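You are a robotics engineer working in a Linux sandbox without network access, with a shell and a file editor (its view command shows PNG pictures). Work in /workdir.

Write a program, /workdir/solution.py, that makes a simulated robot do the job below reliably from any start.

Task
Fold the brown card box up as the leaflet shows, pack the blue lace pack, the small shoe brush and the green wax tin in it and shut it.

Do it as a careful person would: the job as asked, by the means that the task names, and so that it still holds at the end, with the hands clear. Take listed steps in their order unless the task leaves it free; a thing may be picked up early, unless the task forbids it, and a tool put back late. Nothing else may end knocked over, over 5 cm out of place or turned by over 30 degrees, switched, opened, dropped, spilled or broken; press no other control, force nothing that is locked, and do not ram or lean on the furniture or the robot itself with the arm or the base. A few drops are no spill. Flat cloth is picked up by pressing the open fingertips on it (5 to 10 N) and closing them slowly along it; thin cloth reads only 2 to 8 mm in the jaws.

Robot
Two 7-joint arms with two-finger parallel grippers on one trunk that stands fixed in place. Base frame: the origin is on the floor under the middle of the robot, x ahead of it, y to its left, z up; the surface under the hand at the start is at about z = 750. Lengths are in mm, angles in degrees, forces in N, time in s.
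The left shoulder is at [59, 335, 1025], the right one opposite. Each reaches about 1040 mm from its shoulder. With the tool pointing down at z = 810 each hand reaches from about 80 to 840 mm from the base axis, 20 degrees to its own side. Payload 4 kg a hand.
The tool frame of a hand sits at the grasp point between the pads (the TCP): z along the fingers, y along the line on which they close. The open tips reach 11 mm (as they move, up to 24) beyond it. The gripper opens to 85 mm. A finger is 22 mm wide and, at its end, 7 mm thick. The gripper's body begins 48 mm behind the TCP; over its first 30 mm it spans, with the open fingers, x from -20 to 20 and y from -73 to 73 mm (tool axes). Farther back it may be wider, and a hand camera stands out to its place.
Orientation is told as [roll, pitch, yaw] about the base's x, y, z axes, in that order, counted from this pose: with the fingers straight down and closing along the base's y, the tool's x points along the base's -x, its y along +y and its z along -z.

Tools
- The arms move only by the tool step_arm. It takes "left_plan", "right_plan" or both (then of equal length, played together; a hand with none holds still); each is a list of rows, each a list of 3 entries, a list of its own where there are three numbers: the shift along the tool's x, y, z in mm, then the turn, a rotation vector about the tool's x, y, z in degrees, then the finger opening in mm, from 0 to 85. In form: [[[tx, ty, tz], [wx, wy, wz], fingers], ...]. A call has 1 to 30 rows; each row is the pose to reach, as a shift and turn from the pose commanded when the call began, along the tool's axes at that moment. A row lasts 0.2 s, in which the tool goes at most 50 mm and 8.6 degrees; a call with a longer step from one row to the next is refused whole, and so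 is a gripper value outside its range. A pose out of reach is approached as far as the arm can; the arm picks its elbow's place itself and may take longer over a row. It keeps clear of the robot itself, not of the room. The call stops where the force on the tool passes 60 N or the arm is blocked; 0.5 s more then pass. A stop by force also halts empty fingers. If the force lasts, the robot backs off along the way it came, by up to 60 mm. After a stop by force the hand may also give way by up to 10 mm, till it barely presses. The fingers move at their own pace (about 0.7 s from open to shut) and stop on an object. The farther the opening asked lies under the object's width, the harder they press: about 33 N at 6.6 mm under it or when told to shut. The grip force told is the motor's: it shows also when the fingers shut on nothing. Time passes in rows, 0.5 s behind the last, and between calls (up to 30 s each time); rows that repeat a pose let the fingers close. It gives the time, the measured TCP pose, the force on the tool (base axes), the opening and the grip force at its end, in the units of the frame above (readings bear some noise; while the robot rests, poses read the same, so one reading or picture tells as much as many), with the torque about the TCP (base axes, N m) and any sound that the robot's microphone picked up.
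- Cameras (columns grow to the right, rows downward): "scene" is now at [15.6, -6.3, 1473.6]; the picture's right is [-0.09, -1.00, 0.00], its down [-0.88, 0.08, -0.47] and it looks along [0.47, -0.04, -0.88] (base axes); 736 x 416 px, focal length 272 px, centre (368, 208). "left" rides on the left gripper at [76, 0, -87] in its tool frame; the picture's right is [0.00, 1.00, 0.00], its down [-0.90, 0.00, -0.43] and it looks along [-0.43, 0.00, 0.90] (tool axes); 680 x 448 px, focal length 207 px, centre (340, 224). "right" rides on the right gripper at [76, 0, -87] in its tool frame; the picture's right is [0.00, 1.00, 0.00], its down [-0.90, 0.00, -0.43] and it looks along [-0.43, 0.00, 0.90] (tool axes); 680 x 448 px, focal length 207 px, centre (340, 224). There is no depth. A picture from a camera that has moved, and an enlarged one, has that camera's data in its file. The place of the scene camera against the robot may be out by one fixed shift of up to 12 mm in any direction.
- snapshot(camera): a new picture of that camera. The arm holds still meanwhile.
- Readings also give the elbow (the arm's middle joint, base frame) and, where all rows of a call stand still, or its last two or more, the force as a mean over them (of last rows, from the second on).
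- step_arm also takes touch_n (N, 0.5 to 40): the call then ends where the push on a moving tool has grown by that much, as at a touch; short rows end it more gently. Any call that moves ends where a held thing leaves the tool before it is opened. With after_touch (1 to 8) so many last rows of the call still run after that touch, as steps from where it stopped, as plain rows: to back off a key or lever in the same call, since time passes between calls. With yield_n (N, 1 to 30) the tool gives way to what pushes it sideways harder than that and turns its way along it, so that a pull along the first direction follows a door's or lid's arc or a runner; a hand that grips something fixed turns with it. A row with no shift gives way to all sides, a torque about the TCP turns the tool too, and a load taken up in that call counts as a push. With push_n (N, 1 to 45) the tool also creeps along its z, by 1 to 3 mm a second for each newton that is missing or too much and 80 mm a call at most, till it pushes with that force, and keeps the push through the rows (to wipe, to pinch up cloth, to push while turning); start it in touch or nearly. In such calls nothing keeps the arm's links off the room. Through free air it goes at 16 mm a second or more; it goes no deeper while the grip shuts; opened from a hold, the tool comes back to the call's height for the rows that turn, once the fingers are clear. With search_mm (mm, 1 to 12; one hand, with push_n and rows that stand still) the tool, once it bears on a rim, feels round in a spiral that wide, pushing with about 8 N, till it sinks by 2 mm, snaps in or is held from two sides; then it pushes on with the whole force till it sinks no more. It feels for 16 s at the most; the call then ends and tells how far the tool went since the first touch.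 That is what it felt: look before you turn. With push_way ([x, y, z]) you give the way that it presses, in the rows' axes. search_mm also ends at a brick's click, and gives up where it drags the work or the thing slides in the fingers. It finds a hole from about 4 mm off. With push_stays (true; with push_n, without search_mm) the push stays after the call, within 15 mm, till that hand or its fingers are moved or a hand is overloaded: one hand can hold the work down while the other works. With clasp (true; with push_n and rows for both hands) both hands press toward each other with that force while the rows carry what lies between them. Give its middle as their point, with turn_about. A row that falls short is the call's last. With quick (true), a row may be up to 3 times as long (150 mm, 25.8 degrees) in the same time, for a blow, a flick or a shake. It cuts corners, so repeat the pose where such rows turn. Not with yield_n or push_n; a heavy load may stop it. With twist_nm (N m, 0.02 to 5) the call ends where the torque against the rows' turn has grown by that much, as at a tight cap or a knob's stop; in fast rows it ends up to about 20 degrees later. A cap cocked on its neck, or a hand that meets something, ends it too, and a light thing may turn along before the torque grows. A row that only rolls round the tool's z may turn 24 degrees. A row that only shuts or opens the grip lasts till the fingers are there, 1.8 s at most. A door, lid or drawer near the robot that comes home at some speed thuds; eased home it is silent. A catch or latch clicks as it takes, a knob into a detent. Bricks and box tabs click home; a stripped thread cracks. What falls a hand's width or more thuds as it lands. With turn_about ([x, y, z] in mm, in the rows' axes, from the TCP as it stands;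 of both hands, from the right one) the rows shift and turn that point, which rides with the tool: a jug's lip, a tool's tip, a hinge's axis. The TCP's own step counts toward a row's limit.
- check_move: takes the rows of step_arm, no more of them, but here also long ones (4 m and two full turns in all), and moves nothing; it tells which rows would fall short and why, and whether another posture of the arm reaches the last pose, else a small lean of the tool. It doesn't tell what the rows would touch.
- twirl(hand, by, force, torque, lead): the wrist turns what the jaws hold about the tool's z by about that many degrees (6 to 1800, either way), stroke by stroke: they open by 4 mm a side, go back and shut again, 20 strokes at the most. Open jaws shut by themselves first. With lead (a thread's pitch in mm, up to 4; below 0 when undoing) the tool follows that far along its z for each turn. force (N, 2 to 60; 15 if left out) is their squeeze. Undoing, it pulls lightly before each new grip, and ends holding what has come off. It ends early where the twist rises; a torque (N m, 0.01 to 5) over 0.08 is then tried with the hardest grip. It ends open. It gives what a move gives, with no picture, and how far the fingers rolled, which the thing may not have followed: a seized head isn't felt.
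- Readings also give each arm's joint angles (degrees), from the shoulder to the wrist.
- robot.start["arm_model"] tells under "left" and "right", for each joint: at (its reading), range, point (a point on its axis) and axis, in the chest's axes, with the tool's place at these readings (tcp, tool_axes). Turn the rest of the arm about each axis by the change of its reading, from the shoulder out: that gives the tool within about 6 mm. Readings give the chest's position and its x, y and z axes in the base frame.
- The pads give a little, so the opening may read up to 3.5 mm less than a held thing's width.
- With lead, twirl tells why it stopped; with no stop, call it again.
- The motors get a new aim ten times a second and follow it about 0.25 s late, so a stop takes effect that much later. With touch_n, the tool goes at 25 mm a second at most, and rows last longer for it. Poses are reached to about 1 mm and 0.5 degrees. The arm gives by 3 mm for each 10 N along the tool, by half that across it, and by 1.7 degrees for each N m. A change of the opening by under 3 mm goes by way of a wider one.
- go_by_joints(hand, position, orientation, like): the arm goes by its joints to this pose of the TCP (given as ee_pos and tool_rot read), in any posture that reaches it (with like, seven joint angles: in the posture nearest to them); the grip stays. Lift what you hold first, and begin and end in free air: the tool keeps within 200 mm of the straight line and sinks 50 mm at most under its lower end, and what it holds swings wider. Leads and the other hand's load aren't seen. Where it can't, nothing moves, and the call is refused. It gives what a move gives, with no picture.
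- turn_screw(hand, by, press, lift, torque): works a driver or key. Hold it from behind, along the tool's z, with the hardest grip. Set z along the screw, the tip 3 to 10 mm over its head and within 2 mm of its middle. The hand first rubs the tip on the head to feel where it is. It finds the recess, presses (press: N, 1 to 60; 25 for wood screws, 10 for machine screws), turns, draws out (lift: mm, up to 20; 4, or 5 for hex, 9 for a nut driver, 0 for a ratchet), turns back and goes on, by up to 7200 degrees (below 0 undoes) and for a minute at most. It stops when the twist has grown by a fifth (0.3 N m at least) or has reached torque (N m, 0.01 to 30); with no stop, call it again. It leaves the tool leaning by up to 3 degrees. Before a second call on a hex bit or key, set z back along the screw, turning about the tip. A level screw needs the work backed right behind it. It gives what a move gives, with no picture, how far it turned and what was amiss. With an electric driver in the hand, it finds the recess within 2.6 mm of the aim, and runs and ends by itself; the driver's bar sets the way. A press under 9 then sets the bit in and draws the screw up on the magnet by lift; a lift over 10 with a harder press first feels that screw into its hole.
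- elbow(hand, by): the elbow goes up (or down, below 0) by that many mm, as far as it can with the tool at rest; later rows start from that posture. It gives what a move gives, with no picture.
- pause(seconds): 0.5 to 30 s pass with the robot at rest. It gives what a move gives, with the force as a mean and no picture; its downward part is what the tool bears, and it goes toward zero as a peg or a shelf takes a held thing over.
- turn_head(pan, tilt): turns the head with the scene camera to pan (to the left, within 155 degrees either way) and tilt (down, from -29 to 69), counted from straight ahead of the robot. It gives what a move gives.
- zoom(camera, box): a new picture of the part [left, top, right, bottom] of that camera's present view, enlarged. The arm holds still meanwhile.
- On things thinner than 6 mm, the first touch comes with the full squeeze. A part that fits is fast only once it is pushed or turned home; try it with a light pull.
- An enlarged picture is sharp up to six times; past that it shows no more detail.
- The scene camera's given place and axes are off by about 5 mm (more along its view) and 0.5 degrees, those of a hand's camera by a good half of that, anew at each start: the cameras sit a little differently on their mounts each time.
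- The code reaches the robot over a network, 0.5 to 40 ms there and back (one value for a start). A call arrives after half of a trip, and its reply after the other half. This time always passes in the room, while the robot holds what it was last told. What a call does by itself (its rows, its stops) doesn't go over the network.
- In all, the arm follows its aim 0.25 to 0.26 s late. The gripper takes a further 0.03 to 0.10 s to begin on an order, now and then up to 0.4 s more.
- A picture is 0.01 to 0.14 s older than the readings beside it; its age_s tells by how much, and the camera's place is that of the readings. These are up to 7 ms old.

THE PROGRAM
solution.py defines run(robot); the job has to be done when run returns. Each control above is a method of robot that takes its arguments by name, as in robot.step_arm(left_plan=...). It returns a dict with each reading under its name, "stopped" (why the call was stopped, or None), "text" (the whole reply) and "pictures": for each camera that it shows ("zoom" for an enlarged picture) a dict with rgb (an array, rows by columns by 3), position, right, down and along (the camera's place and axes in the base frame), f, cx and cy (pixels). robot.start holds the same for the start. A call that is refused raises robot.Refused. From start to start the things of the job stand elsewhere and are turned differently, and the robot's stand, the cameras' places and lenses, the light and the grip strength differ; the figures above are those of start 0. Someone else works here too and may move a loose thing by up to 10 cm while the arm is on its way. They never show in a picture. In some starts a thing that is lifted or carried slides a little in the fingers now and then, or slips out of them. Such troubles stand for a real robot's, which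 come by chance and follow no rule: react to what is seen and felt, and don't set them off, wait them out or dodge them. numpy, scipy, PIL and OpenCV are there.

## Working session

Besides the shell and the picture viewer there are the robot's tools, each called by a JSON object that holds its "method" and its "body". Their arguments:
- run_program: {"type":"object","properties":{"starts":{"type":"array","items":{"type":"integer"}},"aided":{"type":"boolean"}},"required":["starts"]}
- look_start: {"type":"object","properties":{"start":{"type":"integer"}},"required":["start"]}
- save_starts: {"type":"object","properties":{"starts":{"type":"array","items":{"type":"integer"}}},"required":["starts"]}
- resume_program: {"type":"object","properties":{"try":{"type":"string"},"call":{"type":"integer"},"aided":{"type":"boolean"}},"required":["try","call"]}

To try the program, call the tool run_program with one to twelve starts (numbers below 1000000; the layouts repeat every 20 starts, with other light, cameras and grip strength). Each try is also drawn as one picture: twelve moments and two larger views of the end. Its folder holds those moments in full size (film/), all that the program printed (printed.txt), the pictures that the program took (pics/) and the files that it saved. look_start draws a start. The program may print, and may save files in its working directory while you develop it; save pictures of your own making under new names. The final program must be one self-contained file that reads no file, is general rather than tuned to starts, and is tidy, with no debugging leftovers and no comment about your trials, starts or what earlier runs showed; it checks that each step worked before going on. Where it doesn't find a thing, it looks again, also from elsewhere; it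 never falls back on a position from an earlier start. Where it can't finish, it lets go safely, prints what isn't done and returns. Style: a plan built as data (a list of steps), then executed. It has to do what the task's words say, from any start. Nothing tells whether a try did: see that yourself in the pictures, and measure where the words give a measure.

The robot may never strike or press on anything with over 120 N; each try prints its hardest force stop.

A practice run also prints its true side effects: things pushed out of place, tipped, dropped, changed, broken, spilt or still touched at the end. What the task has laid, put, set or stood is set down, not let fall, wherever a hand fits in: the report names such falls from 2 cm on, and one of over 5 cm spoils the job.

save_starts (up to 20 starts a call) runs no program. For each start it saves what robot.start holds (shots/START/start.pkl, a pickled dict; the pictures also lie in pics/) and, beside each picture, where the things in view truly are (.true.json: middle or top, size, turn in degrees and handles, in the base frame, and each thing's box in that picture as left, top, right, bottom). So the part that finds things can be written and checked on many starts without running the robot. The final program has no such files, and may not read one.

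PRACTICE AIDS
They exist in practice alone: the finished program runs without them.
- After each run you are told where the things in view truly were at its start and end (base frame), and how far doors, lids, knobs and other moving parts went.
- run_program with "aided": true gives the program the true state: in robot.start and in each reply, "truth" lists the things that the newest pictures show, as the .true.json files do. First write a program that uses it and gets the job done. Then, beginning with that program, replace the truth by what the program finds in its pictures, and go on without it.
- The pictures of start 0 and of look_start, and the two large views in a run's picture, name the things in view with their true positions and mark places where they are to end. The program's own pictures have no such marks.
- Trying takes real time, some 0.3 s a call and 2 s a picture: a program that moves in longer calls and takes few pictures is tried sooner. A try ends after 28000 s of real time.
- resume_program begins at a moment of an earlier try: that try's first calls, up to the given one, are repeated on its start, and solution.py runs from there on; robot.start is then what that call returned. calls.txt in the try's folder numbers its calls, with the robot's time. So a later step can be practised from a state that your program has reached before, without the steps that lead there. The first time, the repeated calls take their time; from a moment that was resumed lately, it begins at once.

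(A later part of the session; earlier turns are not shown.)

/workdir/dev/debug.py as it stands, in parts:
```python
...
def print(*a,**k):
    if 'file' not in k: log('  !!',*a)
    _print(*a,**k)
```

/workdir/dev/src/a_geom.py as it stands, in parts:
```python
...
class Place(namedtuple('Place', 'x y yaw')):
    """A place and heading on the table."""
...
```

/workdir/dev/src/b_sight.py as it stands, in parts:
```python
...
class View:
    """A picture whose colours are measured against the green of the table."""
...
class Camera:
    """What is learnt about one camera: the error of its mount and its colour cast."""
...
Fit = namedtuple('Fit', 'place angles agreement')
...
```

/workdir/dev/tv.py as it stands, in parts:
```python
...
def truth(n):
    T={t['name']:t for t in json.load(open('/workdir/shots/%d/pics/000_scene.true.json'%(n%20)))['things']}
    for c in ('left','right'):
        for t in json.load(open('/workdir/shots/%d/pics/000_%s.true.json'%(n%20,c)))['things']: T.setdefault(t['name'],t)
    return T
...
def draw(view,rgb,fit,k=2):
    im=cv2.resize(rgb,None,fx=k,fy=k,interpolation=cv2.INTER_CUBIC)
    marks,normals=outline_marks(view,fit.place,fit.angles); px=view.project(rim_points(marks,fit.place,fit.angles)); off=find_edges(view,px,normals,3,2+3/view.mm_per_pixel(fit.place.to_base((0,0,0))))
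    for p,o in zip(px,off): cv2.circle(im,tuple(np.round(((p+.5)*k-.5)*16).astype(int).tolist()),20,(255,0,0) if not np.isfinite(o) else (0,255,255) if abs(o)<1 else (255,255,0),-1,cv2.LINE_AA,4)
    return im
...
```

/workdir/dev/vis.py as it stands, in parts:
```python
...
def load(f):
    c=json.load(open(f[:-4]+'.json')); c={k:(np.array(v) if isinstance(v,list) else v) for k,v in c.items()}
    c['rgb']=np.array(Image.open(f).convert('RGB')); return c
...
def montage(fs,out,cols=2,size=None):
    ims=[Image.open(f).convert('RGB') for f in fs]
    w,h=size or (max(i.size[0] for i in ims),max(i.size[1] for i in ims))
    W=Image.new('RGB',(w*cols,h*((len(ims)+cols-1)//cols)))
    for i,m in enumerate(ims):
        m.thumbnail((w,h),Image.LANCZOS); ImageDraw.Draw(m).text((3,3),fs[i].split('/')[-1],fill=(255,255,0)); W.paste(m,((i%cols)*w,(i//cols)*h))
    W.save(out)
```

```bash
cd /workdir/dev; sed -n 400,800p src/e_steps.py
```

```text
    def under(angle, out=0.0):
        return under_end(BACK, 229, angle, out=out).shifted(z=23 * max(0, 1 - angle / 12))

    bring_box(job, lid_place(job, NEAR), 'wall')
    job.take_stance(RIGHT_FOR_LID)
    job.hover('right', under(0, out=25).shifted(z=67))
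    job.go(left=holding(0), right=[under(0, out=25).shifted(z=37), under(0, out=20)], step=20)
    angles = (0, 3, 6, 9, 12, 16, 22, 30, 40, 50, 60, 70, 80, 88, 96, 104)
    job.go(left=[holding(angle) for angle in angles], right=[under(angle) for angle in angles],
           step=45)
    job.arms.pause(2)
    job.go(right=[*map(under, (90, 75, 60, 48)), under(48, out=25),
                  under(48, out=25).shifted(z=70)])


def back_raised(job):
    job.park('right')
    job.look(back_wall=(0, 90))
    if job.folds['back wall'] < 28:
        raise Trouble('the back wall did not rise')


# ---------------------------------------------------------------------------------- wings and flap

def lid_frame(lid):
    """The lid's crease, the way up along it and its inward normal, given both angles behind it."""
    (c, s), (cl, sl) = cos_sin(lid[0]), cos_sin(lid[0] + lid[1])
    return vec(0, -76.5 - 47.7 * c, 1.5 + 47.7 * s), vec(0, -cl, sl), vec(0, sl, cl)


def lid_at_rest(job):
    return vec(job.folds['back wall'], job.folds['lid'])


def wing_crease(s, lid):
    """A point on a wing's crease, or with s = 0 the flap's; the ways out, in and along it."""
    hinge, up, inward = lid_frame(lid)
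    if s:
        return hinge + 82.5 * s * X + 103 * up, s * X, inward, up
    return hinge + 30 * X + 143.1 * up, up, inward, X


def forking(s, lid, angle, width, out=0.0):
    """The right hand with a wing or the flap between its fingers."""
    crease, outward, inward, along = wing_crease(s, lid)
    (c, sine), (ct, st) = cos_sin(angle), cos_sin(12 if s else 74)
    rim = c * outward + sine * inward
    body = ct * along + st * rim
    return pose(crease + (23 if s else 16) * rim + out * body,
                pointing(-body, s * rim if s else along), width, fingertip(width))


def squeezing(s, lid, angle, out=0.0, back=0.0):
    """One finger behind the lid, the other on the wing, round the outside of their crease."""
    crease, outward, inward, along = wing_crease(s, lid)
    c, sine = cos_sin(angle)
    across, ahead = 28 * c + 1.5 * sine, 28 * sine - 1.5 * c
    body = math.cos(math.radians(18)) * along + math.sin(math.radians(18)) * outward
    on_wing = crease + across * outward + ahead * inward
    on_lid = crease + min(-14, across) * outward - 1.5 * inward
    on_lid += along * ((on_wing - on_lid) @ body) / (along @ body)
    gap = np.linalg.norm(on_wing - on_lid)
    side = np.cross(on_lid - on_wing, body)
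    open_way = (across - min(-14, across)) * inward - (ahead + 1.5) * outward
    return pose((on_wing + on_lid) / 2 + out * body - back * inward,
                pointing(-body, -s * np.sign(side @ open_way) * side), gap,
                fingertip(gap, x=-11 * s))


def bend_in(job, s):
    """Takes a wing or the flap between the fingers and turns it in past square."""
    rest = lid_at_rest(job)
    raised = vec(74, 6) if s else vec(24, 0)

    def lid(share):
        return rest + min(1, share) * (raised - rest)

    job.hover('right', forking(s, rest, 0, 70, out=100 if s else 60))
    job.go(right=forking(s, rest, 0, 70), step=25)
    job.go(right=[forking(s, rest, 0, width) for width in (50, 30, 15, 0)], rest=1)
    if not 1.5 < job.arms.width('right') < 6:
        raise Trouble('the card is not between the fingers')
    job.go(right=[forking(s, lid(angle / 60), angle, 0) for angle in range(7, 106, 7)], rest=3)
    job.go(right=[forking(s, lid((angle - 56) / 49), angle, 0) for angle in range(98, 55, -7)])
    job.go(right=[forking(s, rest, 56, width) for width in (12, 24)], rest=1)
    job.go(right=forking(s, rest, 56, 24, out=95 if s else 50))


def squeeze_wing(job, s):
    """Squeezes a bent wing flat onto the raised lid, twice, so that it stays square."""
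    rest, raised = lid_at_rest(job), vec(88, 6)
    rising = [rest + share * (raised - rest) for share in np.linspace(0, 1, 6)]
    job.hover('right', squeezing(s, rest, 35, out=100, back=25))
    job.go(right=squeezing(s, rest, 35, back=25))
    job.go(right=[squeezing(s, lid, 35) for lid in rising], step=20)
    job.go(right=[squeezing(s, raised, angle) for angle in np.linspace(35, 110, 10)])
    for _ in range(2):
        job.go(right=[squeezing(s, raised, angle) for angle in (122, 134, 145, 157, 168)])
        job.arms.pause(2)
        job.go(right=[squeezing(s, raised, angle) for angle in (150, 135, 120)])
    job.go(right=[squeezing(s, raised, angle) for angle in (105, 90, 80)])
    job.go(right=[squeezing(s, lid, 80) for lid in rising[-2::-1]]
           + [squeezing(s, rest, 80, back=12), squeezing(s, rest, 80, out=100, back=12)])


def hold_for_lid(job, s):
    job.park('right')
    job.look()
    bring_box(job, lid_place(job, s), 'wall', near_enough=12)
    job.go(left=at_wall(0, z=5))


def fold_wing(job, s):
    hold_for_lid(job, s)
    if job.folds[WING[s]] < 30:
        bend_in(job, s)
    squeeze_wing(job, s)


def wing_in(job, s):
    job.park('right')
    job.expect(80, WING[s])


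def fold_flap(job):
    hold_for_lid(job, FAR)
    bend_in(job, 0)


def flap_in(job):
    job.park('right')
    job.expect(35, 'flap')


# ---------------------------------------------------------------------------------- packing

def over_item(item, place, bottom, width):
    """The left hand round an item whose underside is at that height."""
    return pose((place.x, place.y, bottom + 9), leaning(place.yaw), width, fingertip(item.width))


def grip_yaw(job, item, place):
    """Across a long item; for the tin, the way that leaves the fingers most room."""
    if item is not TIN:
        return 180 + wrap(place.yaw, 180)
    others = np.vstack([job.box.to_base(at_height(RIMS['floor'][0], 0)),
                        at_height(job.leaflet, TABLE), *job.loose_points(but=item)])

    def room(yaw):
        fingers = place._replace(yaw=yaw).to_base([(0, -45, 0), (0, 45, 0)])
        return min(40, np.linalg.norm(others[:, None] - fingers, axis=2).min())

    return max((180, 160, 200, 135, 225, 110, 250, 90), key=room)


def seek(job, item):
    """Where an item lies and on what height: first by the scene camera, then by the hand's."""
    job.arms.go(ROOM, left=lookout(180), step=45)
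    job.look()
    job.see_loose_things()
    if item in job.loose:
        return job.loose[item], 0.0
    packed = job.see_packed(item)
    if item in packed:
        return Place(*job.box.to_base((*packed[item][:2], 0))[:2],
                     job.box.yaw + packed[item].yaw), CARD
    for post in ((330, 260, 230), (520, 260, 230), (job.box.x - 60, job.box.y + 130, 230)):
        job.arms.go(ROOM, left=pose(post, leaning(180), 85), step=45)
        score, place = find_item(job.eyes.snapshot('left'), item, 0, *TABLE_AREA)
        if score > item.sure:
            return place, 0.0
    raise Trouble(f'the {item.name} is not to be seen')


def pick_up(job, item):
    """Grips the item where it lies; returns that place and the height of its underside."""
    arms = job.arms
    place, ground = seek(job, item)
    opening = item.width + (14 if ground else 26)
    for _ in range(3):
        place = place._replace(yaw=grip_yaw(job, item, place))
        arms.go(ROOM, left=over_item(item, place, 100, opening), step=45, rest=1)
        arms.settle('left')
        centre = vec(place.x, place.y)
        reach = 25 if ground else 125
        score, seen = find_item(job.eyes.snapshot('left'), item, ground,
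                                centre - reach, centre + reach)
        if score < (0.25 if ground else 0.7 * item.sure):
            raise Trouble(f'the {item.name} is no longer there')
        moved, place = seen.distance(place) > 15, seen._replace(
            yaw=place.yaw + (0 if item is TIN else wrap(seen.yaw - place.yaw, 180)))
        if not moved:
            break
    arms.go(ROOM, left=over_item(item, place, 55 if ground else 30, opening))
    if arms.go(ROOM, left=over_item(item, place, ground, opening), step=5, touch=6):
        raise Trouble(f'the fingers met something on the way down to the {item.name}')
    arms.go(ROOM, left=[over_item(item, place, ground, item.width + more) for more in (8, -8)],
            rest=2)
    if abs(arms.width('left') - item.width + 1) > 4:
        raise Trouble(f'the {item.name} is not between the fingers')
    arms.least_width['left'] = item.width - 5
    return place, ground


def set_down(job, item, place, ground):
    """Lowers the held item till it touches; lets go only if that is on the ground meant."""
    arms = job.arms
    arms.go(ROOM, left=over_item(item, place, ground - 4, item.width - 8), step=5, touch=5)
    now = arms.aim['left'].in_frame(ROOM)
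    if now.point[2] - over_item(item, place, ground, 0).point[2] > 11:
        return False
    del arms.least_width['left']
    loose = now.opened(item.width + 10)
    arms.go(ROOM, left=loose, rest=2)
    arms.go(ROOM, left=[loose.shifted(z=25), loose.shifted(z=110)], step=25)
    return True


def pack(job, item):
    """Carries an item low to the box, lifts it over the front wall and sets it down inside."""
    job.take_stance(LEFT_FOR_WALLS)
    job.park('right')
    job.release('left')
    source, ground = pick_up(job, item)

    def beside_box(b):
        return Place(*job.box.to_base((item.spot.x, b, 0))[:2], 180 + job.box.yaw)

    def held(place, bottom):
        return over_item(item, place, bottom, item.width - 8)

    spot = beside_box(item.spot.y)
    clear = source._replace(x=min(source.x, job.leaflet_at(spot.y, source.y + 60) - 90))
    if job.box.sees(source).y > 135:
        way = [held(source, 30), held(clear, 30), held(beside_box(135), 30),
               held(beside_box(125), 64), held(spot, 64)]
    else:
        way = [held(source, 64), held(clear, 64), held(spot, 64)]
    job.arms.go(ROOM, left=way)
    if not set_down(job, item, spot, CARD):
        job.arms.go(ROOM, left=way[::-1])
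        set_down(job, item, source, ground)
        raise Trouble(f'the {item.name} met something on the way into the box')


def lies_well(item, place):
    """Clear of where the wings and the flap come in, and of the other things' spots."""
    a, b, _ = place.to_base(at_height(footprint(item), 0)).T
    inside = np.abs(a).max() < 78 and -66 < b.min() and b.max() < 58
    return inside and (item is ITEMS[-1] or place.distance(item.spot) < 10)


def packed(job, *items):
    job.arms.go(ROOM, left=lookout(180), step=45)
    job.look()
    seen = job.see_packed(*items)
    for item in items:
        if item not in seen or not lies_well(item, seen[item]):
            raise Trouble(f'the {item.name} does not lie in its place in the box')


# ---------------------------------------------------------------------------------- shutting

def behind_lid(angle, radius, gap=0.0):
    """The right hand's upper finger on the lid's outside; the lower backs the back wall."""
    wall = min(90, angle - 5)
    hinge, up, inward = lid_frame((wall, angle - wall))
    point = hinge + radius * up - 1.5 * inward
    run = point[1] + 78
    lean = 55 if run < 30 or radius > 46 else math.degrees(math.acos(min(1, run / 54)))
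    axes = leaning(180, lean, 270)
    bulge = (vec((0, 0, 0), (0, -6.5, 0), (0, -13, -8)) @ axes.T @ inward).max()
    return pose(point - (gap + bulge) * inward, axes, 54, fingertip(54, y=-27))


def on_wall_top(z):
    return pose((0, 73.5, 51 + z), leaning(180, 45, 90), 0, (0, -6.5, SHUT_TIP[2]))


def on_flap(angle, fold, radius=20, gap=0.0):
    """The left hand's lower finger on the flap's outside."""
    hinge, up, inward = lid_frame((90, angle - 90))
    c, s = cos_sin(fold)
    point = hinge + 143.1 * up + radius * (c * up + s * inward) + (1.5 + gap) * (s * up - c * inward)
    return pose(point, leaning(180, 40, 90), 27, fingertip(27, y=-13.5))


def on_lid(angle, lean=12, width=44):
    """The left hand's upper finger on top of the lid."""
    hinge, up, inward = lid_frame((90, angle - 90))
    return pose(hinge + 126 * up - 1.5 * inward, leaning(180, lean, 90), width,
                fingertip(width, y=width / 2))


def shut(job):
    """The right hand brings the lid over; the left tucks the flap in and pushes the lid home."""
    keep_in_place(job, lid_place(job), 'wall')
    rest = lid_at_rest(job).sum() + 1
    job.take_stance(LEFT_FOR_LID)
    job.hover('right', [behind_lid(rest, 175, gap=40), behind_lid(rest, 122, gap=12)])
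    job.hover('left', [on_wall_top(50), on_wall_top(8)])
    job.go(left=on_wall_top(-8), step=4)
    if job.arms.force('left')[2] < 5:
        raise Trouble('the fingers do not bear on the front wall')
    job.go(right=[behind_lid(angle, 122) for angle in np.linspace(rest + 5, 120, 13)])
    job.go(right=[behind_lid(120, radius) for radius in (100, 80, 60, 42)]
           + [behind_lid(angle, 42) for angle in (126, 132, 138, 144)], step=20)
    job.go(left=[on_wall_top(3), on_wall_top(14).backed(40), on_flap(144, 40, radius=60, gap=30),
                 on_flap(144, 48, gap=14)])
    course = [*zip(np.linspace(144, 152, 8), np.linspace(53, 118, 8)),
              *((angle, 118) for angle in (156, 160, 163, 166, 169))]
    for part in (course[:8], course[8:]):
        job.go(left=[on_flap(angle, fold) for angle, fold in part],
               right=[behind_lid(angle, 42) for angle, _ in part])
    job.go(left=[on_lid(169, lean, width)
                 for lean, width in ((34, 28), (26, 32), (18, 38), (12, 44))])
    angles = (172, 175, 178, 180)
    job.go(left=[on_lid(angle) for angle in angles],
           right=[behind_lid(angle - 1, 42) for angle in angles], step=15)
    job.arms.pause(4)
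    job.go(right=[job.aimed('right').backed(distance) for distance in (5, 12, 90)], step=12)
    job.go(left=[on_lid(180).shifted(z=z) for z in (3, 10, 60)], step=8)
    job.folds.update({'back wall': 90, 'lid': 90, 'flap': 90, **dict.fromkeys(WING.values(), 90)})


def stays_shut(job):
    job.park(*HANDS)
    job.arms.pause(3)
    job.look(lid=(0, 100))
    if lid_at_rest(job).sum() < 174:
        raise Trouble('the lid stands open')


# ---------------------------------------------------------------------------------- the plan

Step = namedtuple('Step', 'name act check arguments')
TRIES = 4


def make_plan():
    plan = [Step('find the blank and the things', survey, None, ()),
            Step('align the cameras', calibrate, None, ())]
    plan += [Step(f'raise the {SIDE[s]}', raise_side, side_raised, (s,)) for s in (FAR, NEAR)]
    plan += [Step('stand the sides upright', stand_sides, sides_stand, ()),
             Step('fold the front ears in', fold_ears, ears_in, (FRONT,)),
             Step('fold the back ears in', fold_ears, ears_in, (BACK,)),
             Step('roll the front wall over into its slots', build_front, front_locked, ()),
             Step('raise the back wall', raise_back, back_raised, ())]
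    plan += [Step(f'fold the {WING[s]} in', fold_wing, wing_in, (s,)) for s in (NEAR, FAR)]
    plan += [Step('fold the flap in', fold_flap, flap_in, ())]
    plan += [Step(f'pack the {item.name}', pack, packed, (item,)) for item in ITEMS]
    plan += [Step('shut the lid', shut, stays_shut, ())]
    return plan


def carry_out(job, step):
    """Tries a step until its check passes; after each failure the hands let go and draw back."""
    for _ in range(TRIES):
        try:
            step.act(job, *step.arguments)
            if step.check:
                step.check(job, *step.arguments)
            return True
        except Trouble as trouble:
            print(f'Trying to {step.name}: {trouble}.')
        try:
            job.let_go()
        except Trouble as trouble:
            print(f'Drawing the hands back: {trouble}.')
    return False


def run(robot):
    job = Job(robot)
    plan = make_plan()
    for index, step in enumerate(plan):
        if not carry_out(job, step):
            print('Not done:', '; '.join(step.name for step in plan[index:]) + '.')
            return
    print('The box is folded, packed and shut.')
```

```bash
cd /workdir/dev; cat debug.py; cat tv.py; ls /workdir/runs | tail -12
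```

```text
# ======== development logging only ========
import sys as _sys, time as _time, traceback as _tb
_log=open('log.txt','w')
_print=print
def log(*a): _print(*a,file=_log,flush=True)
def _f(v,n=0): return '['+' '.join('%.*f'%(n,x) for x in v)+']'
_SH={'back wall':'BW','far side':'SF','near side':'SN','far back ear':'EbF','near back ear':'EbN','far front ear':'EfF','near front ear':'EfN','front wall':'FW','wall top':'WT','inner wall':'IW','lid':'LID','flap':'FL','far wing':'WF','near wing':'WN'}
_TN={k:'brown card box '+{'flap':'lid flap','far wing':'left lid wing','near wing':'right lid wing'}.get(k,k.replace('far','left').replace('near','right')) for k in _SH}
class D: T={}; fresh={}; n=0; job=None; ey=0; fm=0; shots=False
_call=Arms.call
def _c(s,name,**k):
    D.n+=1; r=_call(s,name,**k)
    if 'truth' in r and r.get('pictures'): D.fresh={t['name']:t for t in r['truth']}; D.T.update(D.fresh)
    if r.get('stopped'): log('     stopped:',r['stopped'][:110])
    for l in re.findall(r'heard: .*',r.get('text','')): log('     '+l)
    if name in('step_arm','go_by_joints'):
        D.ey=max(D.ey,r['left_elbow'][1]); D.fm=max(D.fm,*(np.linalg.norm(r[h+'_wrist_force']) for h in HANDS))
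        b=D.job.box or ROOM; f=_sys._getframe(1)
        while f.f_code.co_name in('play','go','hover','swing','<lambda>'): f=f.f_back
        o=''
        for h in HANDS:
            if h+'_plan' in k or k.get('hand')==h or h in D.job.holds:
                o+=' %s%s F%s w%.1f'%(h[0].upper(),_f(s.measured(h).in_frame(b).tip),_f(s.force(h)@b.axes),s.width(h))
        log('   #%d %s t=%.0f%s e%.0f'%(D.n,f.f_code.co_name,r['time'],o,r['left_elbow'][1]),(_f(r[k['hand']+'_joint angles']) if 'hand' in k else ''))
    return r
Arms.call=_c
def _true_box():
    b=D.fresh.get('brown card box')
    return b and Place(b['centre'][0],b['centre'][1],wrap(b['yaw']-180))
def _state(job,tag,names=()):
    t=_true_box(); A={k:D.fresh[v]['now'] for k,v in _TN.items() if v in D.fresh}
    log('  @%d %s box%s err%s |'%(D.n,tag,_f(job.box),t and _f(job.box.sees(t),1)),' '.join('%s=%.0f/%s'%(_SH[k],job.folds[k],'%.0f'%A[k] if k in A else '?') for k in _SH if k in names or (k in A and abs(A[k]-job.folds[k])>4)))
    import json; json.dump({'box':list(job.box),'folds':job.folds,'true':A,'truebox':t and list(t),'mount':job.eyes.cameras['scene'].mount.tolist(),'names':list(names),'items':{i.name:D.fresh.get(i.name) for i in ITEMS}},open('look_%03d.json'%D.n,'w'))
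_fit=fit_box
def fit_box(*a,**k):
    D.fit=_fit(*a,**k); return D.fit
_look=Job.look
def _l(job,**r):
    t=_time.process_time()
    try: _look(job,**r)
    finally: _state(job,'look a%.2f %.1fs'%(D.fit.agreement,_time.process_time()-t),[k.replace('_',' ') for k in r])
Job.look=_l
_find=find_item
def find_item(view,item,*a):
    sc,p=_find(view,item,*a); t=D.T.get(item.name)
    log('     item',item.name[:5],'g%d s%.2f'%(a[0],sc),_f(p),t and _f((t['centre'][0]-p.x,t['centre'][1]-p.y,t['centre'][2]-750,wrap(t['yaw']-p.yaw,180)*(item is not TIN)))); return sc,p
Job.find_item=find_item
_co=carry_out
def carry_out(job,step):
    D.job=job; D.ey=D.fm=0; log('==',step.name,'#%d'%D.n)
    try: ok=_co(job,step)
    except Exception: log(_tb.format_exc()); raise
    log('== %s: %s t=%.0f elbow %.0f force %.0f'%('ok' if ok else 'FAILED',step.name,job.arms.reading['time'],D.ey,D.fm),'L',_f(job.arms.reading['left_joint angles']),'R',_f(job.arms.reading['right_joint angles'])); return ok
_print=print
def print(*a,**k):
    if 'file' not in k: log('  !!',*a)
    _print(*a,**k)
import sys,time,glob,json,re; sys.path.insert(0,'/workdir/dev')
from vis import load,montage
from PIL import Image
exec(open('/workdir/dev/src/a_geom.py').read()); exec(open('/workdir/dev/src/b_sight.py').read())
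def truth(n):
    T={t['name']:t for t in json.load(open('/workdir/shots/%d/pics/000_scene.true.json'%(n%20)))['things']}
    for c in ('left','right'):
        for t in json.load(open('/workdir/shots/%d/pics/000_%s.true.json'%(n%20,c)))['things']: T.setdefault(t['name'],t)
    return T
def truebox(n):
    "least squares over the rounded panel middles"
    T=truth(n); b=T['brown card box']; yaw=wrap(b['yaw']-180)
    M={'':(0,0),' back wall':(0,-100.8),' front wall':(0,100.8),' left side':(110.5,0),' right side':(-110.5,0)}
    P=[(M[k],T['brown card box'+k]['centre'][:2]) for k in M if 'brown card box'+k in T]
    V={' back wall':(0,-76.5),' front wall':(0,76.5),' left side':(86.5,0),' right side':(-86.5,0)}
    P+=[(V[k],T['brown card box'+k]['pivot'][:2]) for k in V if 'brown card box'+k in T]
    A=at_height(np.array([p[0] for p in P]),0); B=np.array([p[1] for p in P])
    r=least_squares(lambda v:(Place(*v).to_base(A)[:,:2]-B).ravel(),[b['centre'][0],b['centre'][1],yaw]); return Place(*r.x)
def draw(view,rgb,fit,k=2):
    im=cv2.resize(rgb,None,fx=k,fy=k,interpolation=cv2.INTER_CUBIC)
    marks,normals=outline_marks(view,fit.place,fit.angles); px=view.project(rim_points(marks,fit.place,fit.angles)); off=find_edges(view,px,normals,3,2+3/view.mm_per_pixel(fit.place.to_base((0,0,0))))
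    for p,o in zip(px,off): cv2.circle(im,tuple(np.round(((p+.5)*k-.5)*16).astype(int).tolist()),20,(255,0,0) if not np.isfinite(o) else (0,255,255) if abs(o)<1 else (255,255,0),-1,cv2.LINE_AA,4)
    return im
def f1(v): return ' '.join('%6.2f'%x for x in v)
032_start104
032_start108
032_start112
032_start113
032_start117
032_start119
033_start120
033_start121
033_start122
033_start130
033_start133
033_start139
```

```bash
cd /workdir; cat dev/vis.py; ls runs/033_start121/ runs/033_start121/pics | tr '\n' ' '; echo; grep -E "^  @|^== (ok|FAIL)|!!|heard|stopped" runs/033_start121/log.txt | cut -c1-200; ls runs/033_start120/pics; grep -E "^  @|^== (ok|FAIL)|!!|heard|stopped" runs/033_start120/log.txt | cut -c1-200
```

```text
import numpy as np, json, cv2, math, glob
from PIL import Image, ImageDraw
def load(f):
    c=json.load(open(f[:-4]+'.json')); c={k:(np.array(v) if isinstance(v,list) else v) for k,v in c.items()}
    c['rgb']=np.array(Image.open(f).convert('RGB')); return c
def proj(c,P):
    d=P-c['position']; z=d@c['along']
    return c['cx']+c['f']*(d@c['right'])/z,c['cy']+c['f']*(d@c['down'])/z
def rect(c,O,yaw,ar,br,s,z=753):
    "rows: a descending, cols: b descending"
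    a=np.arange(ar[1],ar[0],-1/s); b=np.arange(br[1],br[0],-1/s)
    B,A=np.meshgrid(b,a); t=math.radians(yaw)
    P=np.stack([O[0]+A*math.cos(t)-B*math.sin(t),O[1]+A*math.sin(t)+B*math.cos(t),np.full_like(A,z)],-1)
    u,v=proj(c,P)
    return cv2.remap(c['rgb'],(u-.5).astype('f4'),(v-.5).astype('f4'),cv2.INTER_LINEAR)
def montage(fs,out,cols=2,size=None):
    ims=[Image.open(f).convert('RGB') for f in fs]
    w,h=size or (max(i.size[0] for i in ims),max(i.size[1] for i in ims))
    W=Image.new('RGB',(w*cols,h*((len(ims)+cols-1)//cols)))
    for i,m in enumerate(ims):
        m.thumbnail((w,h),Image.LANCZOS); ImageDraw.Draw(m).text((3,3),fs[i].split('/')[-1],fill=(255,255,0)); W.paste(m,((i%cols)*w,(i//cols)*h))
    W.save(out)
runs/033_start121/: calls.txt film film.png log.txt look_007.json look_024.json look_031.json look_038.json look_042.json look_059.json look_060.json look_074.json look_075.json look_089.json look_091.json look_118.json look_122.json look_131.json look_132.json look_154.json look_155.json look_157.json look_179.json look_180.json look_190.json look_193.json look_205.json look_208.json look_220.json look_223.json look_235.json look_238.json look_257.json look_260.json look_263.json look_266.json pics printed.txt solution.py  runs/033_start121/pics: 000_left.json 000_left.png 000_right.json 000_right.png 000_scene.json 000_scene.png 005_scene.json 005_scene.png 006_zoom.json 006_zoom.png 008_zoom.json 008_zoom.png 009_zoom.json 009_zoom.png 012_right.json 012_right.png 015_right.json 015_right.png 017_right.json 017_right.png 018_zoom.json 018_zoom.png 022_right.json 022_right.png 029_zoom.json 029_zoom.png 038_zoom.json 038_zoom.png 047_zoom.json 047_zoom.png 052_zoom.json 052_zoom.png 075_zoom.json 075_zoom.png 076_zoom.json 076_zoom.png 093_zoom.json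 093_zoom.png 094_zoom.json 094_zoom.png 111_zoom.json 111_zoom.png 114_zoom.json 114_zoom.png 144_zoom.json 144_zoom.png 148_zoom.json 148_zoom.png 158_zoom.json 158_zoom.png 159_zoom.json 159_zoom.png 185_zoom.json 185_zoom.png 186_zoom.json 186_zoom.png 188_zoom.json 188_zoom.png 212_zoom.json 212_zoom.png 213_zoom.json 213_zoom.png 224_zoom.json 224_zoom.png 227_zoom.json 227_zoom.png 228_zoom.json 228_zoom.png 231_left.json 231_left.png 240_zoom.json 240_zoom.png 241_zoom.json 241_zoom.png 243_zoom.json 243_zoom.png 244_zoom.json 244_zoom.png 247_left.json 247_left.png 256_zoom.json 256_zoom.png 257_zoom.json 257_zoom.png 260_zoom.json 260_zoom.png 261_zoom.json 261_zoom.png 263_left.json 263_left.png 272_zoom.json 272_zoom.png 273_zoom.json 273_zoom.png 275_zoom.json 275_zoom.png 294_zoom.json 294_zoom.png 295_zoom.json 295_zoom.png 296_zoom.json 296_zoom.png 297_zoom.json 297_zoom.png 298_zoom.json 298_zoom.png 299_zoom.json 299_zoom.png 300_zoom.json 300_zoom.png 301_zoom.json 301_zoom.png 302_zoom.json 302_zoom.png 303_zoom.json 303_zoom.png 304_zoom.json 304_zoom.png 305_zoom.json 305_zoom.png 
== ok: find the blank and the things t=21 elbow 343 force 2 L [-12 7 -9 104 1 70 162] R [-55 23 -52 105 8 62 92]
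  @7 look a0.91 0.1s box[468 -104 -29] err[-3.7 2.6 -0.7] | 
== ok: align the cameras t=35 elbow 343 force 2 L [-12 7 -9 104 1 70 162] R [-4 42 -35 118 31 -2 12]
     stopped: stopped in row 6 (right hand): the force on the tool changed by as much as was asked; the commanded pose now l
  @24 look a0.97 0.1s box[430 -150 0] err[-1.3 1.4 -0.0] | 
  @31 look a0.98 0.4s box[431 -151 0] err[-1.1 1.7 -0.2] | SF=48/49
== ok: raise the far side t=63 elbow 319 force 13 L [7 21 -21 104 -8 49 139] R [-26 62 -56 119 53 16 31]
  @38 look a0.87 0.5s box[430 -151 0] err[-0.7 1.0 -0.0] | SN=48/48
== ok: raise the near side t=78 elbow 321 force 12 L [5 22 -23 104 -7 49 138] R [-26 62 -57 119 54 16 30]
  @42 look a0.85 0.2s box[430 -151 -0] err[-1.0 0.7 0.1] | 
  @59 look a0.82 0.7s box[434 -150 -1] err[-1.1 0.9 0.2] | SF=84/? SN=90/? EbF=0/-12 EbN=0/-31 EfF=0/-12 EfN=0/-31
== ok: stand the sides upright t=126 elbow 324 force 24 L [5 22 -23 104 -7 49 138] R [-69 47 -96 95 33 84 61]
  @60 look a0.84 0.2s box[434 -150 -1] err[-1.1 0.9 0.1] | EbF=0/-12 EbN=0/-31 EfF=0/-12 EfN=0/-31
  @74 look a0.85 0.6s box[436 -150 -2] err[-0.6 1.1 -0.4] | EbF=0/-12 EfF=90/86 EfN=88/89
== ok: fold the front ears in t=157 elbow 331 force 23 L [3 23 -26 103 -5 50 138] R [-69 46 -96 94 32 84 61]
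  @75 look a0.87 0.2s box[436 -150 -2] err[-0.6 1.1 -0.4] | EbF=0/-12
  @89 look a0.90 0.6s box[436 -151 -2] err[-1.0 0.8 -0.4] | EbF=86/86 EbN=88/87
== ok: fold the back ears in t=189 elbow 327 force 18 L [3 24 -26 102 -5 50 138] R [-70 43 -94 95 30 82 63]
  @91 look a0.90 0.2s box[436 -151 -2] err[-0.9 0.8 -0.4] | 
     heard: click, click
  @118 look a0.64 0.2s box[439 -151 -1] err[-2.1 -0.0 0.3] | 
== ok: roll the front wall over into its slots t=237 elbow 400 force 12 L [31 21 12 103 -23 54 -5] R [-69 44 -94 95 30 82 63]
  @122 look a0.72 0.2s box[478 -71 4] err[-1.3 0.6 -0.0] | 
  @131 look a0.61 0.3s box[479 -71 4] err[-2.7 0.3 -0.3] | BW=40/38
== ok: raise the back wall t=262 elbow 132 force 7 L [48 46 16 90 -15 46 -31] R [-61 50 -68 80 6 80 4]
  @132 look a0.74 0.2s box[479 -71 5] err[-2.6 0.1 -0.7] | BW=33/38
  @154 look a0.77 0.4s box[480 -71 5] err[-2.9 0.1 -0.0] | BW=35/40 WN=94/?
== ok: fold the near wing in t=310 elbow 109 force 15 L [48 46 16 90 -16 46 -31] R [-59 48 -63 78 2 82 8]
  @155 look a0.79 0.2s box[480 -71 5] err[-2.8 0.0 -0.0] | BW=35/40
  @157 look a0.68 0.2s box[429 -69 0] err[-3.4 0.3 -0.2] | BW=34/39
  @179 look a0.62 0.4s box[429 -70 0] err[-2.4 0.2 -0.3] | BW=36/40 WF=92/?
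== ok: fold the far wing in t=360 elbow 112 force 12 L [50 43 14 97 -15 42 -30] R [-73 41 -68 95 -2 75 10]
  @180 look a0.63 0.2s box[429 -70 0] err[-2.4 0.2 -0.4] | BW=36/40
  @190 look a0.69 0.5s box[429 -70 0] err[-2.9 0.3 -0.2] | BW=32/37 FL=48/53
== ok: fold the flap in t=377 elbow 112 force 11 L [51 43 14 97 -14 41 -30] R [-70 37 -59 95 -8 75 17]
  @193 look a0.64 0.3s box[429 -69 0] err[-2.7 -1.2 -0.3] | BW=31/37 LID=9/3 FL=48/53
     stopped: stopped in row 13 (left hand): the force on the tool changed by as much as was asked; the commanded pose now l
  @205 look a0.65 0.2s box[429 -69 0] err[-2.9 -1.1 -0.3] | BW=31/37 LID=9/3 FL=48/53
== ok: pack the blue lace pack t=404 elbow 319 force 2 L [35 6 43 106 -5 70 9] R [-70 37 -58 95 -8 75 17]
  @208 look a0.64 0.2s box[429 -69 0] err[-2.8 -1.2 -0.3] | BW=31/37 LID=9/3 FL=48/53
     stopped: stopped in row 13 (left hand): the force on the tool changed by as much as was asked; the commanded pose now l
  @220 look a0.65 0.2s box[429 -69 0] err[-2.8 -1.1 -0.3] | BW=31/37 LID=9/3 FL=48/53
== ok: pack the small shoe brush t=427 elbow 306 force 2 L [50 8 61 106 -8 70 14] R [-69 37 -58 95 -8 75 17]
  @223 look a0.64 0.2s box[429 -69 0] err[-2.8 -1.2 -0.4] | BW=31/37 LID=9/3 FL=48/53
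     stopped: stopped in row 13 (left hand): the force on the tool changed by as much as was asked; the commanded pose now l
  @235 look a0.65 0.2s box[429 -69 0] err[-2.8 -1.1 -0.3] | BW=31/37 LID=9/3 FL=48/53
== ok: pack the green wax tin t=447 elbow 287 force 2 L [50 9 62 105 -8 71 14] R [-69 37 -58 95 -8 75 17]
  @238 look a0.64 0.2s box[429 -69 0] err[-2.9 -1.0 -0.3] | LID=9/3 FL=48/53
  @257 look a0.29 0.8s box[429 -69 0] err[-2.9 -0.0 -0.3] | LID=90/92
  !! Trying to shut the lid: the box is not to be seen.
  @260 look a0.29 0.5s box[429 -69 0] err[-2.9 -0.0 -0.3] | 
  !! Trying to shut the lid: the box is not to be seen.
  @263 look a0.28 0.5s box[429 -69 0] err[-2.9 -0.0 -0.3] | 
  !! Trying to shut the lid: the box is not to be seen.
  @266 look a0.28 0.5s box[429 -69 0] err[-2.9 -0.0 -0.3] | 
  !! Trying to shut the lid: the box is not to be seen.
== FAILED: shut the lid t=485 elbow 298 force 11 L [31 20 24 113 -49 55 22] R [-66 33 -51 95 -13 76 22]
  !! Not done: shut the lid.
000_left.json
000_left.png
000_right.json
000_right.png
000_scene.json
000_scene.png
005_scene.json
005_scene.png
006_zoom.json
006_zoom.png
008_zoom.json
008_zoom.png
009_zoom.json
009_zoom.png
010_zoom.json
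010_zoom.png
012_zoom.json
012_zoom.png
013_zoom.json
013_zoom.png
014_zoom.json
014_zoom.png
015_zoom.json
015_zoom.png
016_zoom.json
016_zoom.png
017_zoom.json
017_zoom.png
018_zoom.json
018_zoom.png
020_zoom.json
020_zoom.png
021_zoom.json
021_zoom.png
== ok: find the blank and the things t=21 elbow 344 force 1 L [-12 7 -9 104 1 70 162] R [-55 22 -51 105 8 62 92]
  @9 look a0.08 0.4s box[466 -136 -11] err[13.1 -2.1 0.0] | 
  !! Trying to align the cameras: the box is not to be seen.
  @13 look a0.09 0.4s box[466 -136 -11] err[13.1 -2.1 0.0] | 
  !! Trying to align the cameras: the box is not to be seen.
  @16 look a0.08 0.4s box[466 -136 -11] err[13.1 -2.1 0.0] | 
  !! Trying to align the cameras: the box is not to be seen.
  @19 look a0.09 0.4s box[466 -136 -11] err[13.1 -2.1 0.0] | 
  !! Trying to align the cameras: the box is not to be seen.
== FAILED: align the cameras t=25 elbow 344 force 1 L [5 32 -20 86 -5 60 152] R [-59 16 -53 99 -3 70 87]
  !! Not done: align the cameras; raise the far side; raise the near side; stand the sides upright; fold the front ears in; fold the back ears in; roll the front wall over into its slots; raise the ba
```

```bash
cd /workdir; head -30 runs/033_start121/calls.txt | cut -c1-200; cat runs/033_start121/pics/008_zoom.json; python3 - <<'E'
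import sys; sys.path.insert(0,'dev')
from vis import *
montage(['runs/033_start120/pics/008_zoom.png','runs/033_start122/pics/008_zoom.png','runs/033_start139/pics/008_zoom.png','runs/033_start121/pics/296_zoom.png'],'tmp/m1.png')
E
```

```text
1 3.4 s go_by_joints
2 19.7 s go_by_joints
3 20.8 s turn_head
4 20.9 s snapshot
5 21.1 s zoom
6 22.9 s step_arm
7 22.9 s zoom
8 23.1 s zoom
9 26.8 s step_arm
10 26.9 s snapshot
11 32.4 s step_arm
12 32.4 s snapshot
13 35.0 s step_arm
14 35.0 s snapshot
15 35.0 s zoom
16 38.5 s step_arm
17 39.4 s step_arm
18 39.5 s snapshot
19 40.6 s step_arm
20 42.3 s step_arm
21 44.5 s step_arm
22 45.2 s step_arm
23 48.3 s step_arm
24 48.4 s zoom
25 50.2 s step_arm
26 52.0 s step_arm
27 53.4 s step_arm
28 58.1 s step_arm
29 61.0 s step_arm
30 62.8 s step_arm
{"position": [15.4, 0.4, 1473.2], "right": [0.0022, -1.0, 0.0001], "down": [-0.8836, -0.002, -0.4682], "along": [0.4682, 0.0009, -0.8836], "f": 872.1, "cx": 195.5, "cy": 229.4, "age_s": 0.046}Traceback (most recent call last):
  File "<stdin>", line 3, in <module>
  File "/workdir/dev/vis.py", line 17, in montage
    ims=[Image.open(f).convert('RGB') for f in fs]
         ~~~~~~~~~~^^^
    fp = builtins.open(filename, "rb")
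FileNotFoundError: [Errno 2] No such file or directory: 'runs/033_start139/pics/008_zoom.png'
```

View /workdir/tmp/m1.png

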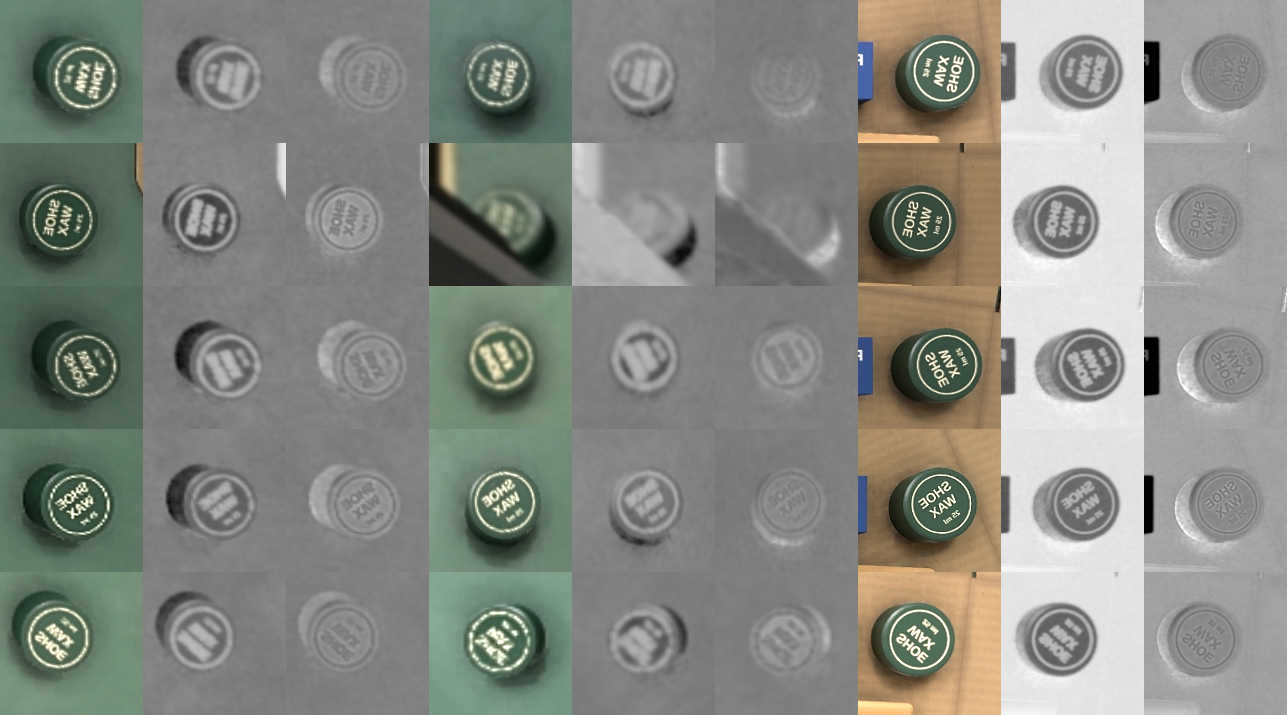

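```bash
cd /workdir; cat >> dev/tv.py <<'E'
import os
def looks(rundir):
    "list of (record, picture file) for each logged look"
    calls=[l.split() for l in open(rundir+'/calls.txt')]
    zc=[int(c[0]) for c in calls if c[3]=='zoom']; zf=sorted(glob.glob(rundir+'/pics/*_zoom.png'),key=lambda f:int(os.path.basename(f).split('_')[0]))
    off=len(zc)-len(zf); M=dict(zip(zc[off:],zf)); out=[]
    for f in sorted(glob.glob(rundir+'/look_*.json')):
        r=json.load(open(f)); n=int(f[-8:-5]); r['n']=n; r['dir']=rundir
        if n in M: out.append((r,M[n]))
    return out
_G={}
def view_of(r,f,mount=True):
    cam=Camera((9,0.5))
    if r['dir'] not in _G:
        g=sorted(glob.glob(r['dir']+'/pics/*_scene.png')); View(load(g[min(1,len(g)-1)]),cam); _G[r['dir']]=cam.green
    cam.green=_G[r['dir']]
    if mount: cam.mount=np.array(r['mount'])
    p=load(f); return View(p,cam),p['rgb']
def grid(ims,cols,out='/workdir/tmp/m1.png',scale=1):
    h=max(i.shape[0] for i in ims); w=max(i.shape[1] for i in ims); W=np.zeros((h*((len(ims)+cols-1)//cols),w*cols,3),np.uint8)
    for k,i in enumerate(ims):
        if i.ndim==2: i=np.repeat(i[...,None],3,2)
        W[(k//cols)*h:(k//cols)*h+i.shape[0],(k%cols)*w:(k%cols)*w+i.shape[1]]=i
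    if scale!=1: W=cv2.resize(W,None,fx=scale,fy=scale,interpolation=cv2.INTER_AREA)
    Image.fromarray(W).save(out)
E
python3 - <<'E'
exec(open('/workdir/dev/tv.py').read())
ims=[]
for s,k in ((120,0),(122,0),(139,0),(121,-4)):
    r,f=looks('/workdir/runs/033_start%d'%s)[k]; v,rgb=view_of(r,f)
    print(s,f,r['box'],r['truebox'],v.camera.green,np.median(v.red[v.red>0.25]),np.median(v.yellow[v.red>0.25]))
    ims.append(draw(v,rgb,Fit(Place(*r['box']),r['folds'],0),1))
grid(ims,2)
E
```

```text
120 /workdir/runs/033_start120/pics/010_zoom.png [465.58094387402184, -136.46973160318637, -11.028366158320349] [478.0, -141.0, -11.0] (np.float32(-0.21175463), np.float32(0.19206317)) 0.3940099 0.13689268
122 /workdir/runs/033_start122/pics/010_zoom.png [465.0088526089778, -43.27290671188234, 2.3295526704042806] [469.0, -48.0, 2.0] (np.float32(-0.27544838), np.float32(0.13258533)) 0.39777845 0.13504148
139 /workdir/runs/033_start139/pics/009_zoom.png [337.6677434449931, 41.26745606386463, 6.5729092570363905] [345.0, 40.0, 6.0] (np.float32(-0.23533562), np.float32(0.15655491)) 0.39056998 0.13476628
121 /workdir/runs/033_start121/pics/296_zoom.png [428.9393959062729, -68.94814805944866, 0.34084228961833485] [426.0, -69.0, 0.0] (np.float32(-0.19464351), np.float32(0.20143048)) 0.43521672 0.18691246
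```

View /workdir/tmp/m1.png

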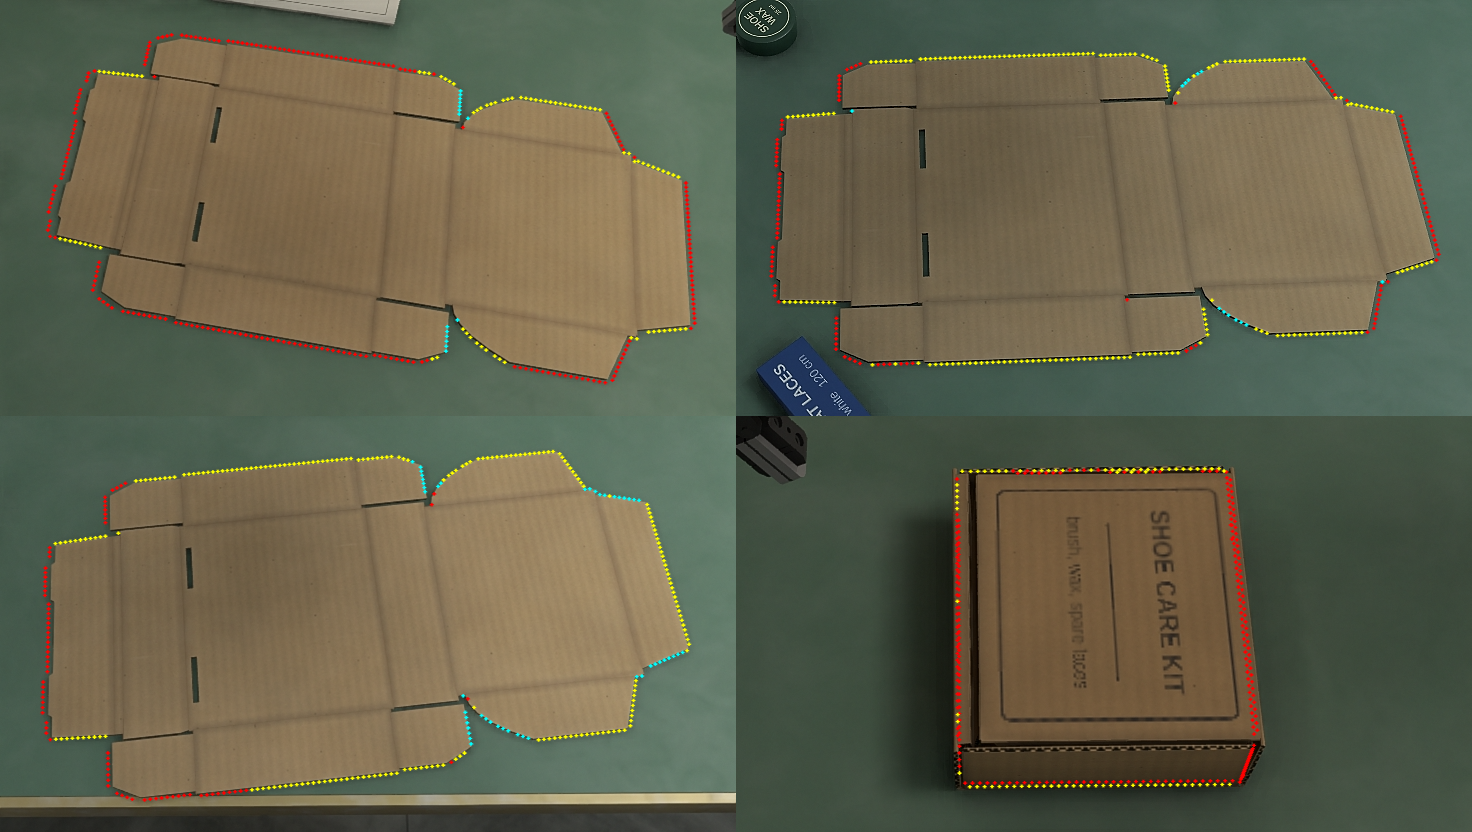

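```bash
cd /workdir; python3 - <<'E'
exec(open('/workdir/dev/tv.py').read())
print({tuple(truth(n)['brown card box']['size']) for n in range(20)},{tuple(truth(n)['brown card box lid']['size']) for n in range(20) if 'brown card box lid' in truth(n)})
ims=[]
L={r['n']:(r,f) for r,f in looks('/workdir/runs/033_start121')}
for n in (118,131,193,59):
    r,f=L[n]; v,rgb=view_of(r,f)
    print(n,f,r['box'],r['truebox'],r['true'])
    ims.append(draw(v,rgb,Fit(Place(*r['box']),r['folds'],0),1))
grid(ims,2)
E
```

```text
Traceback (most recent call last):
  File "<stdin>", line 2, in <module>
KeyError: 'size'
```

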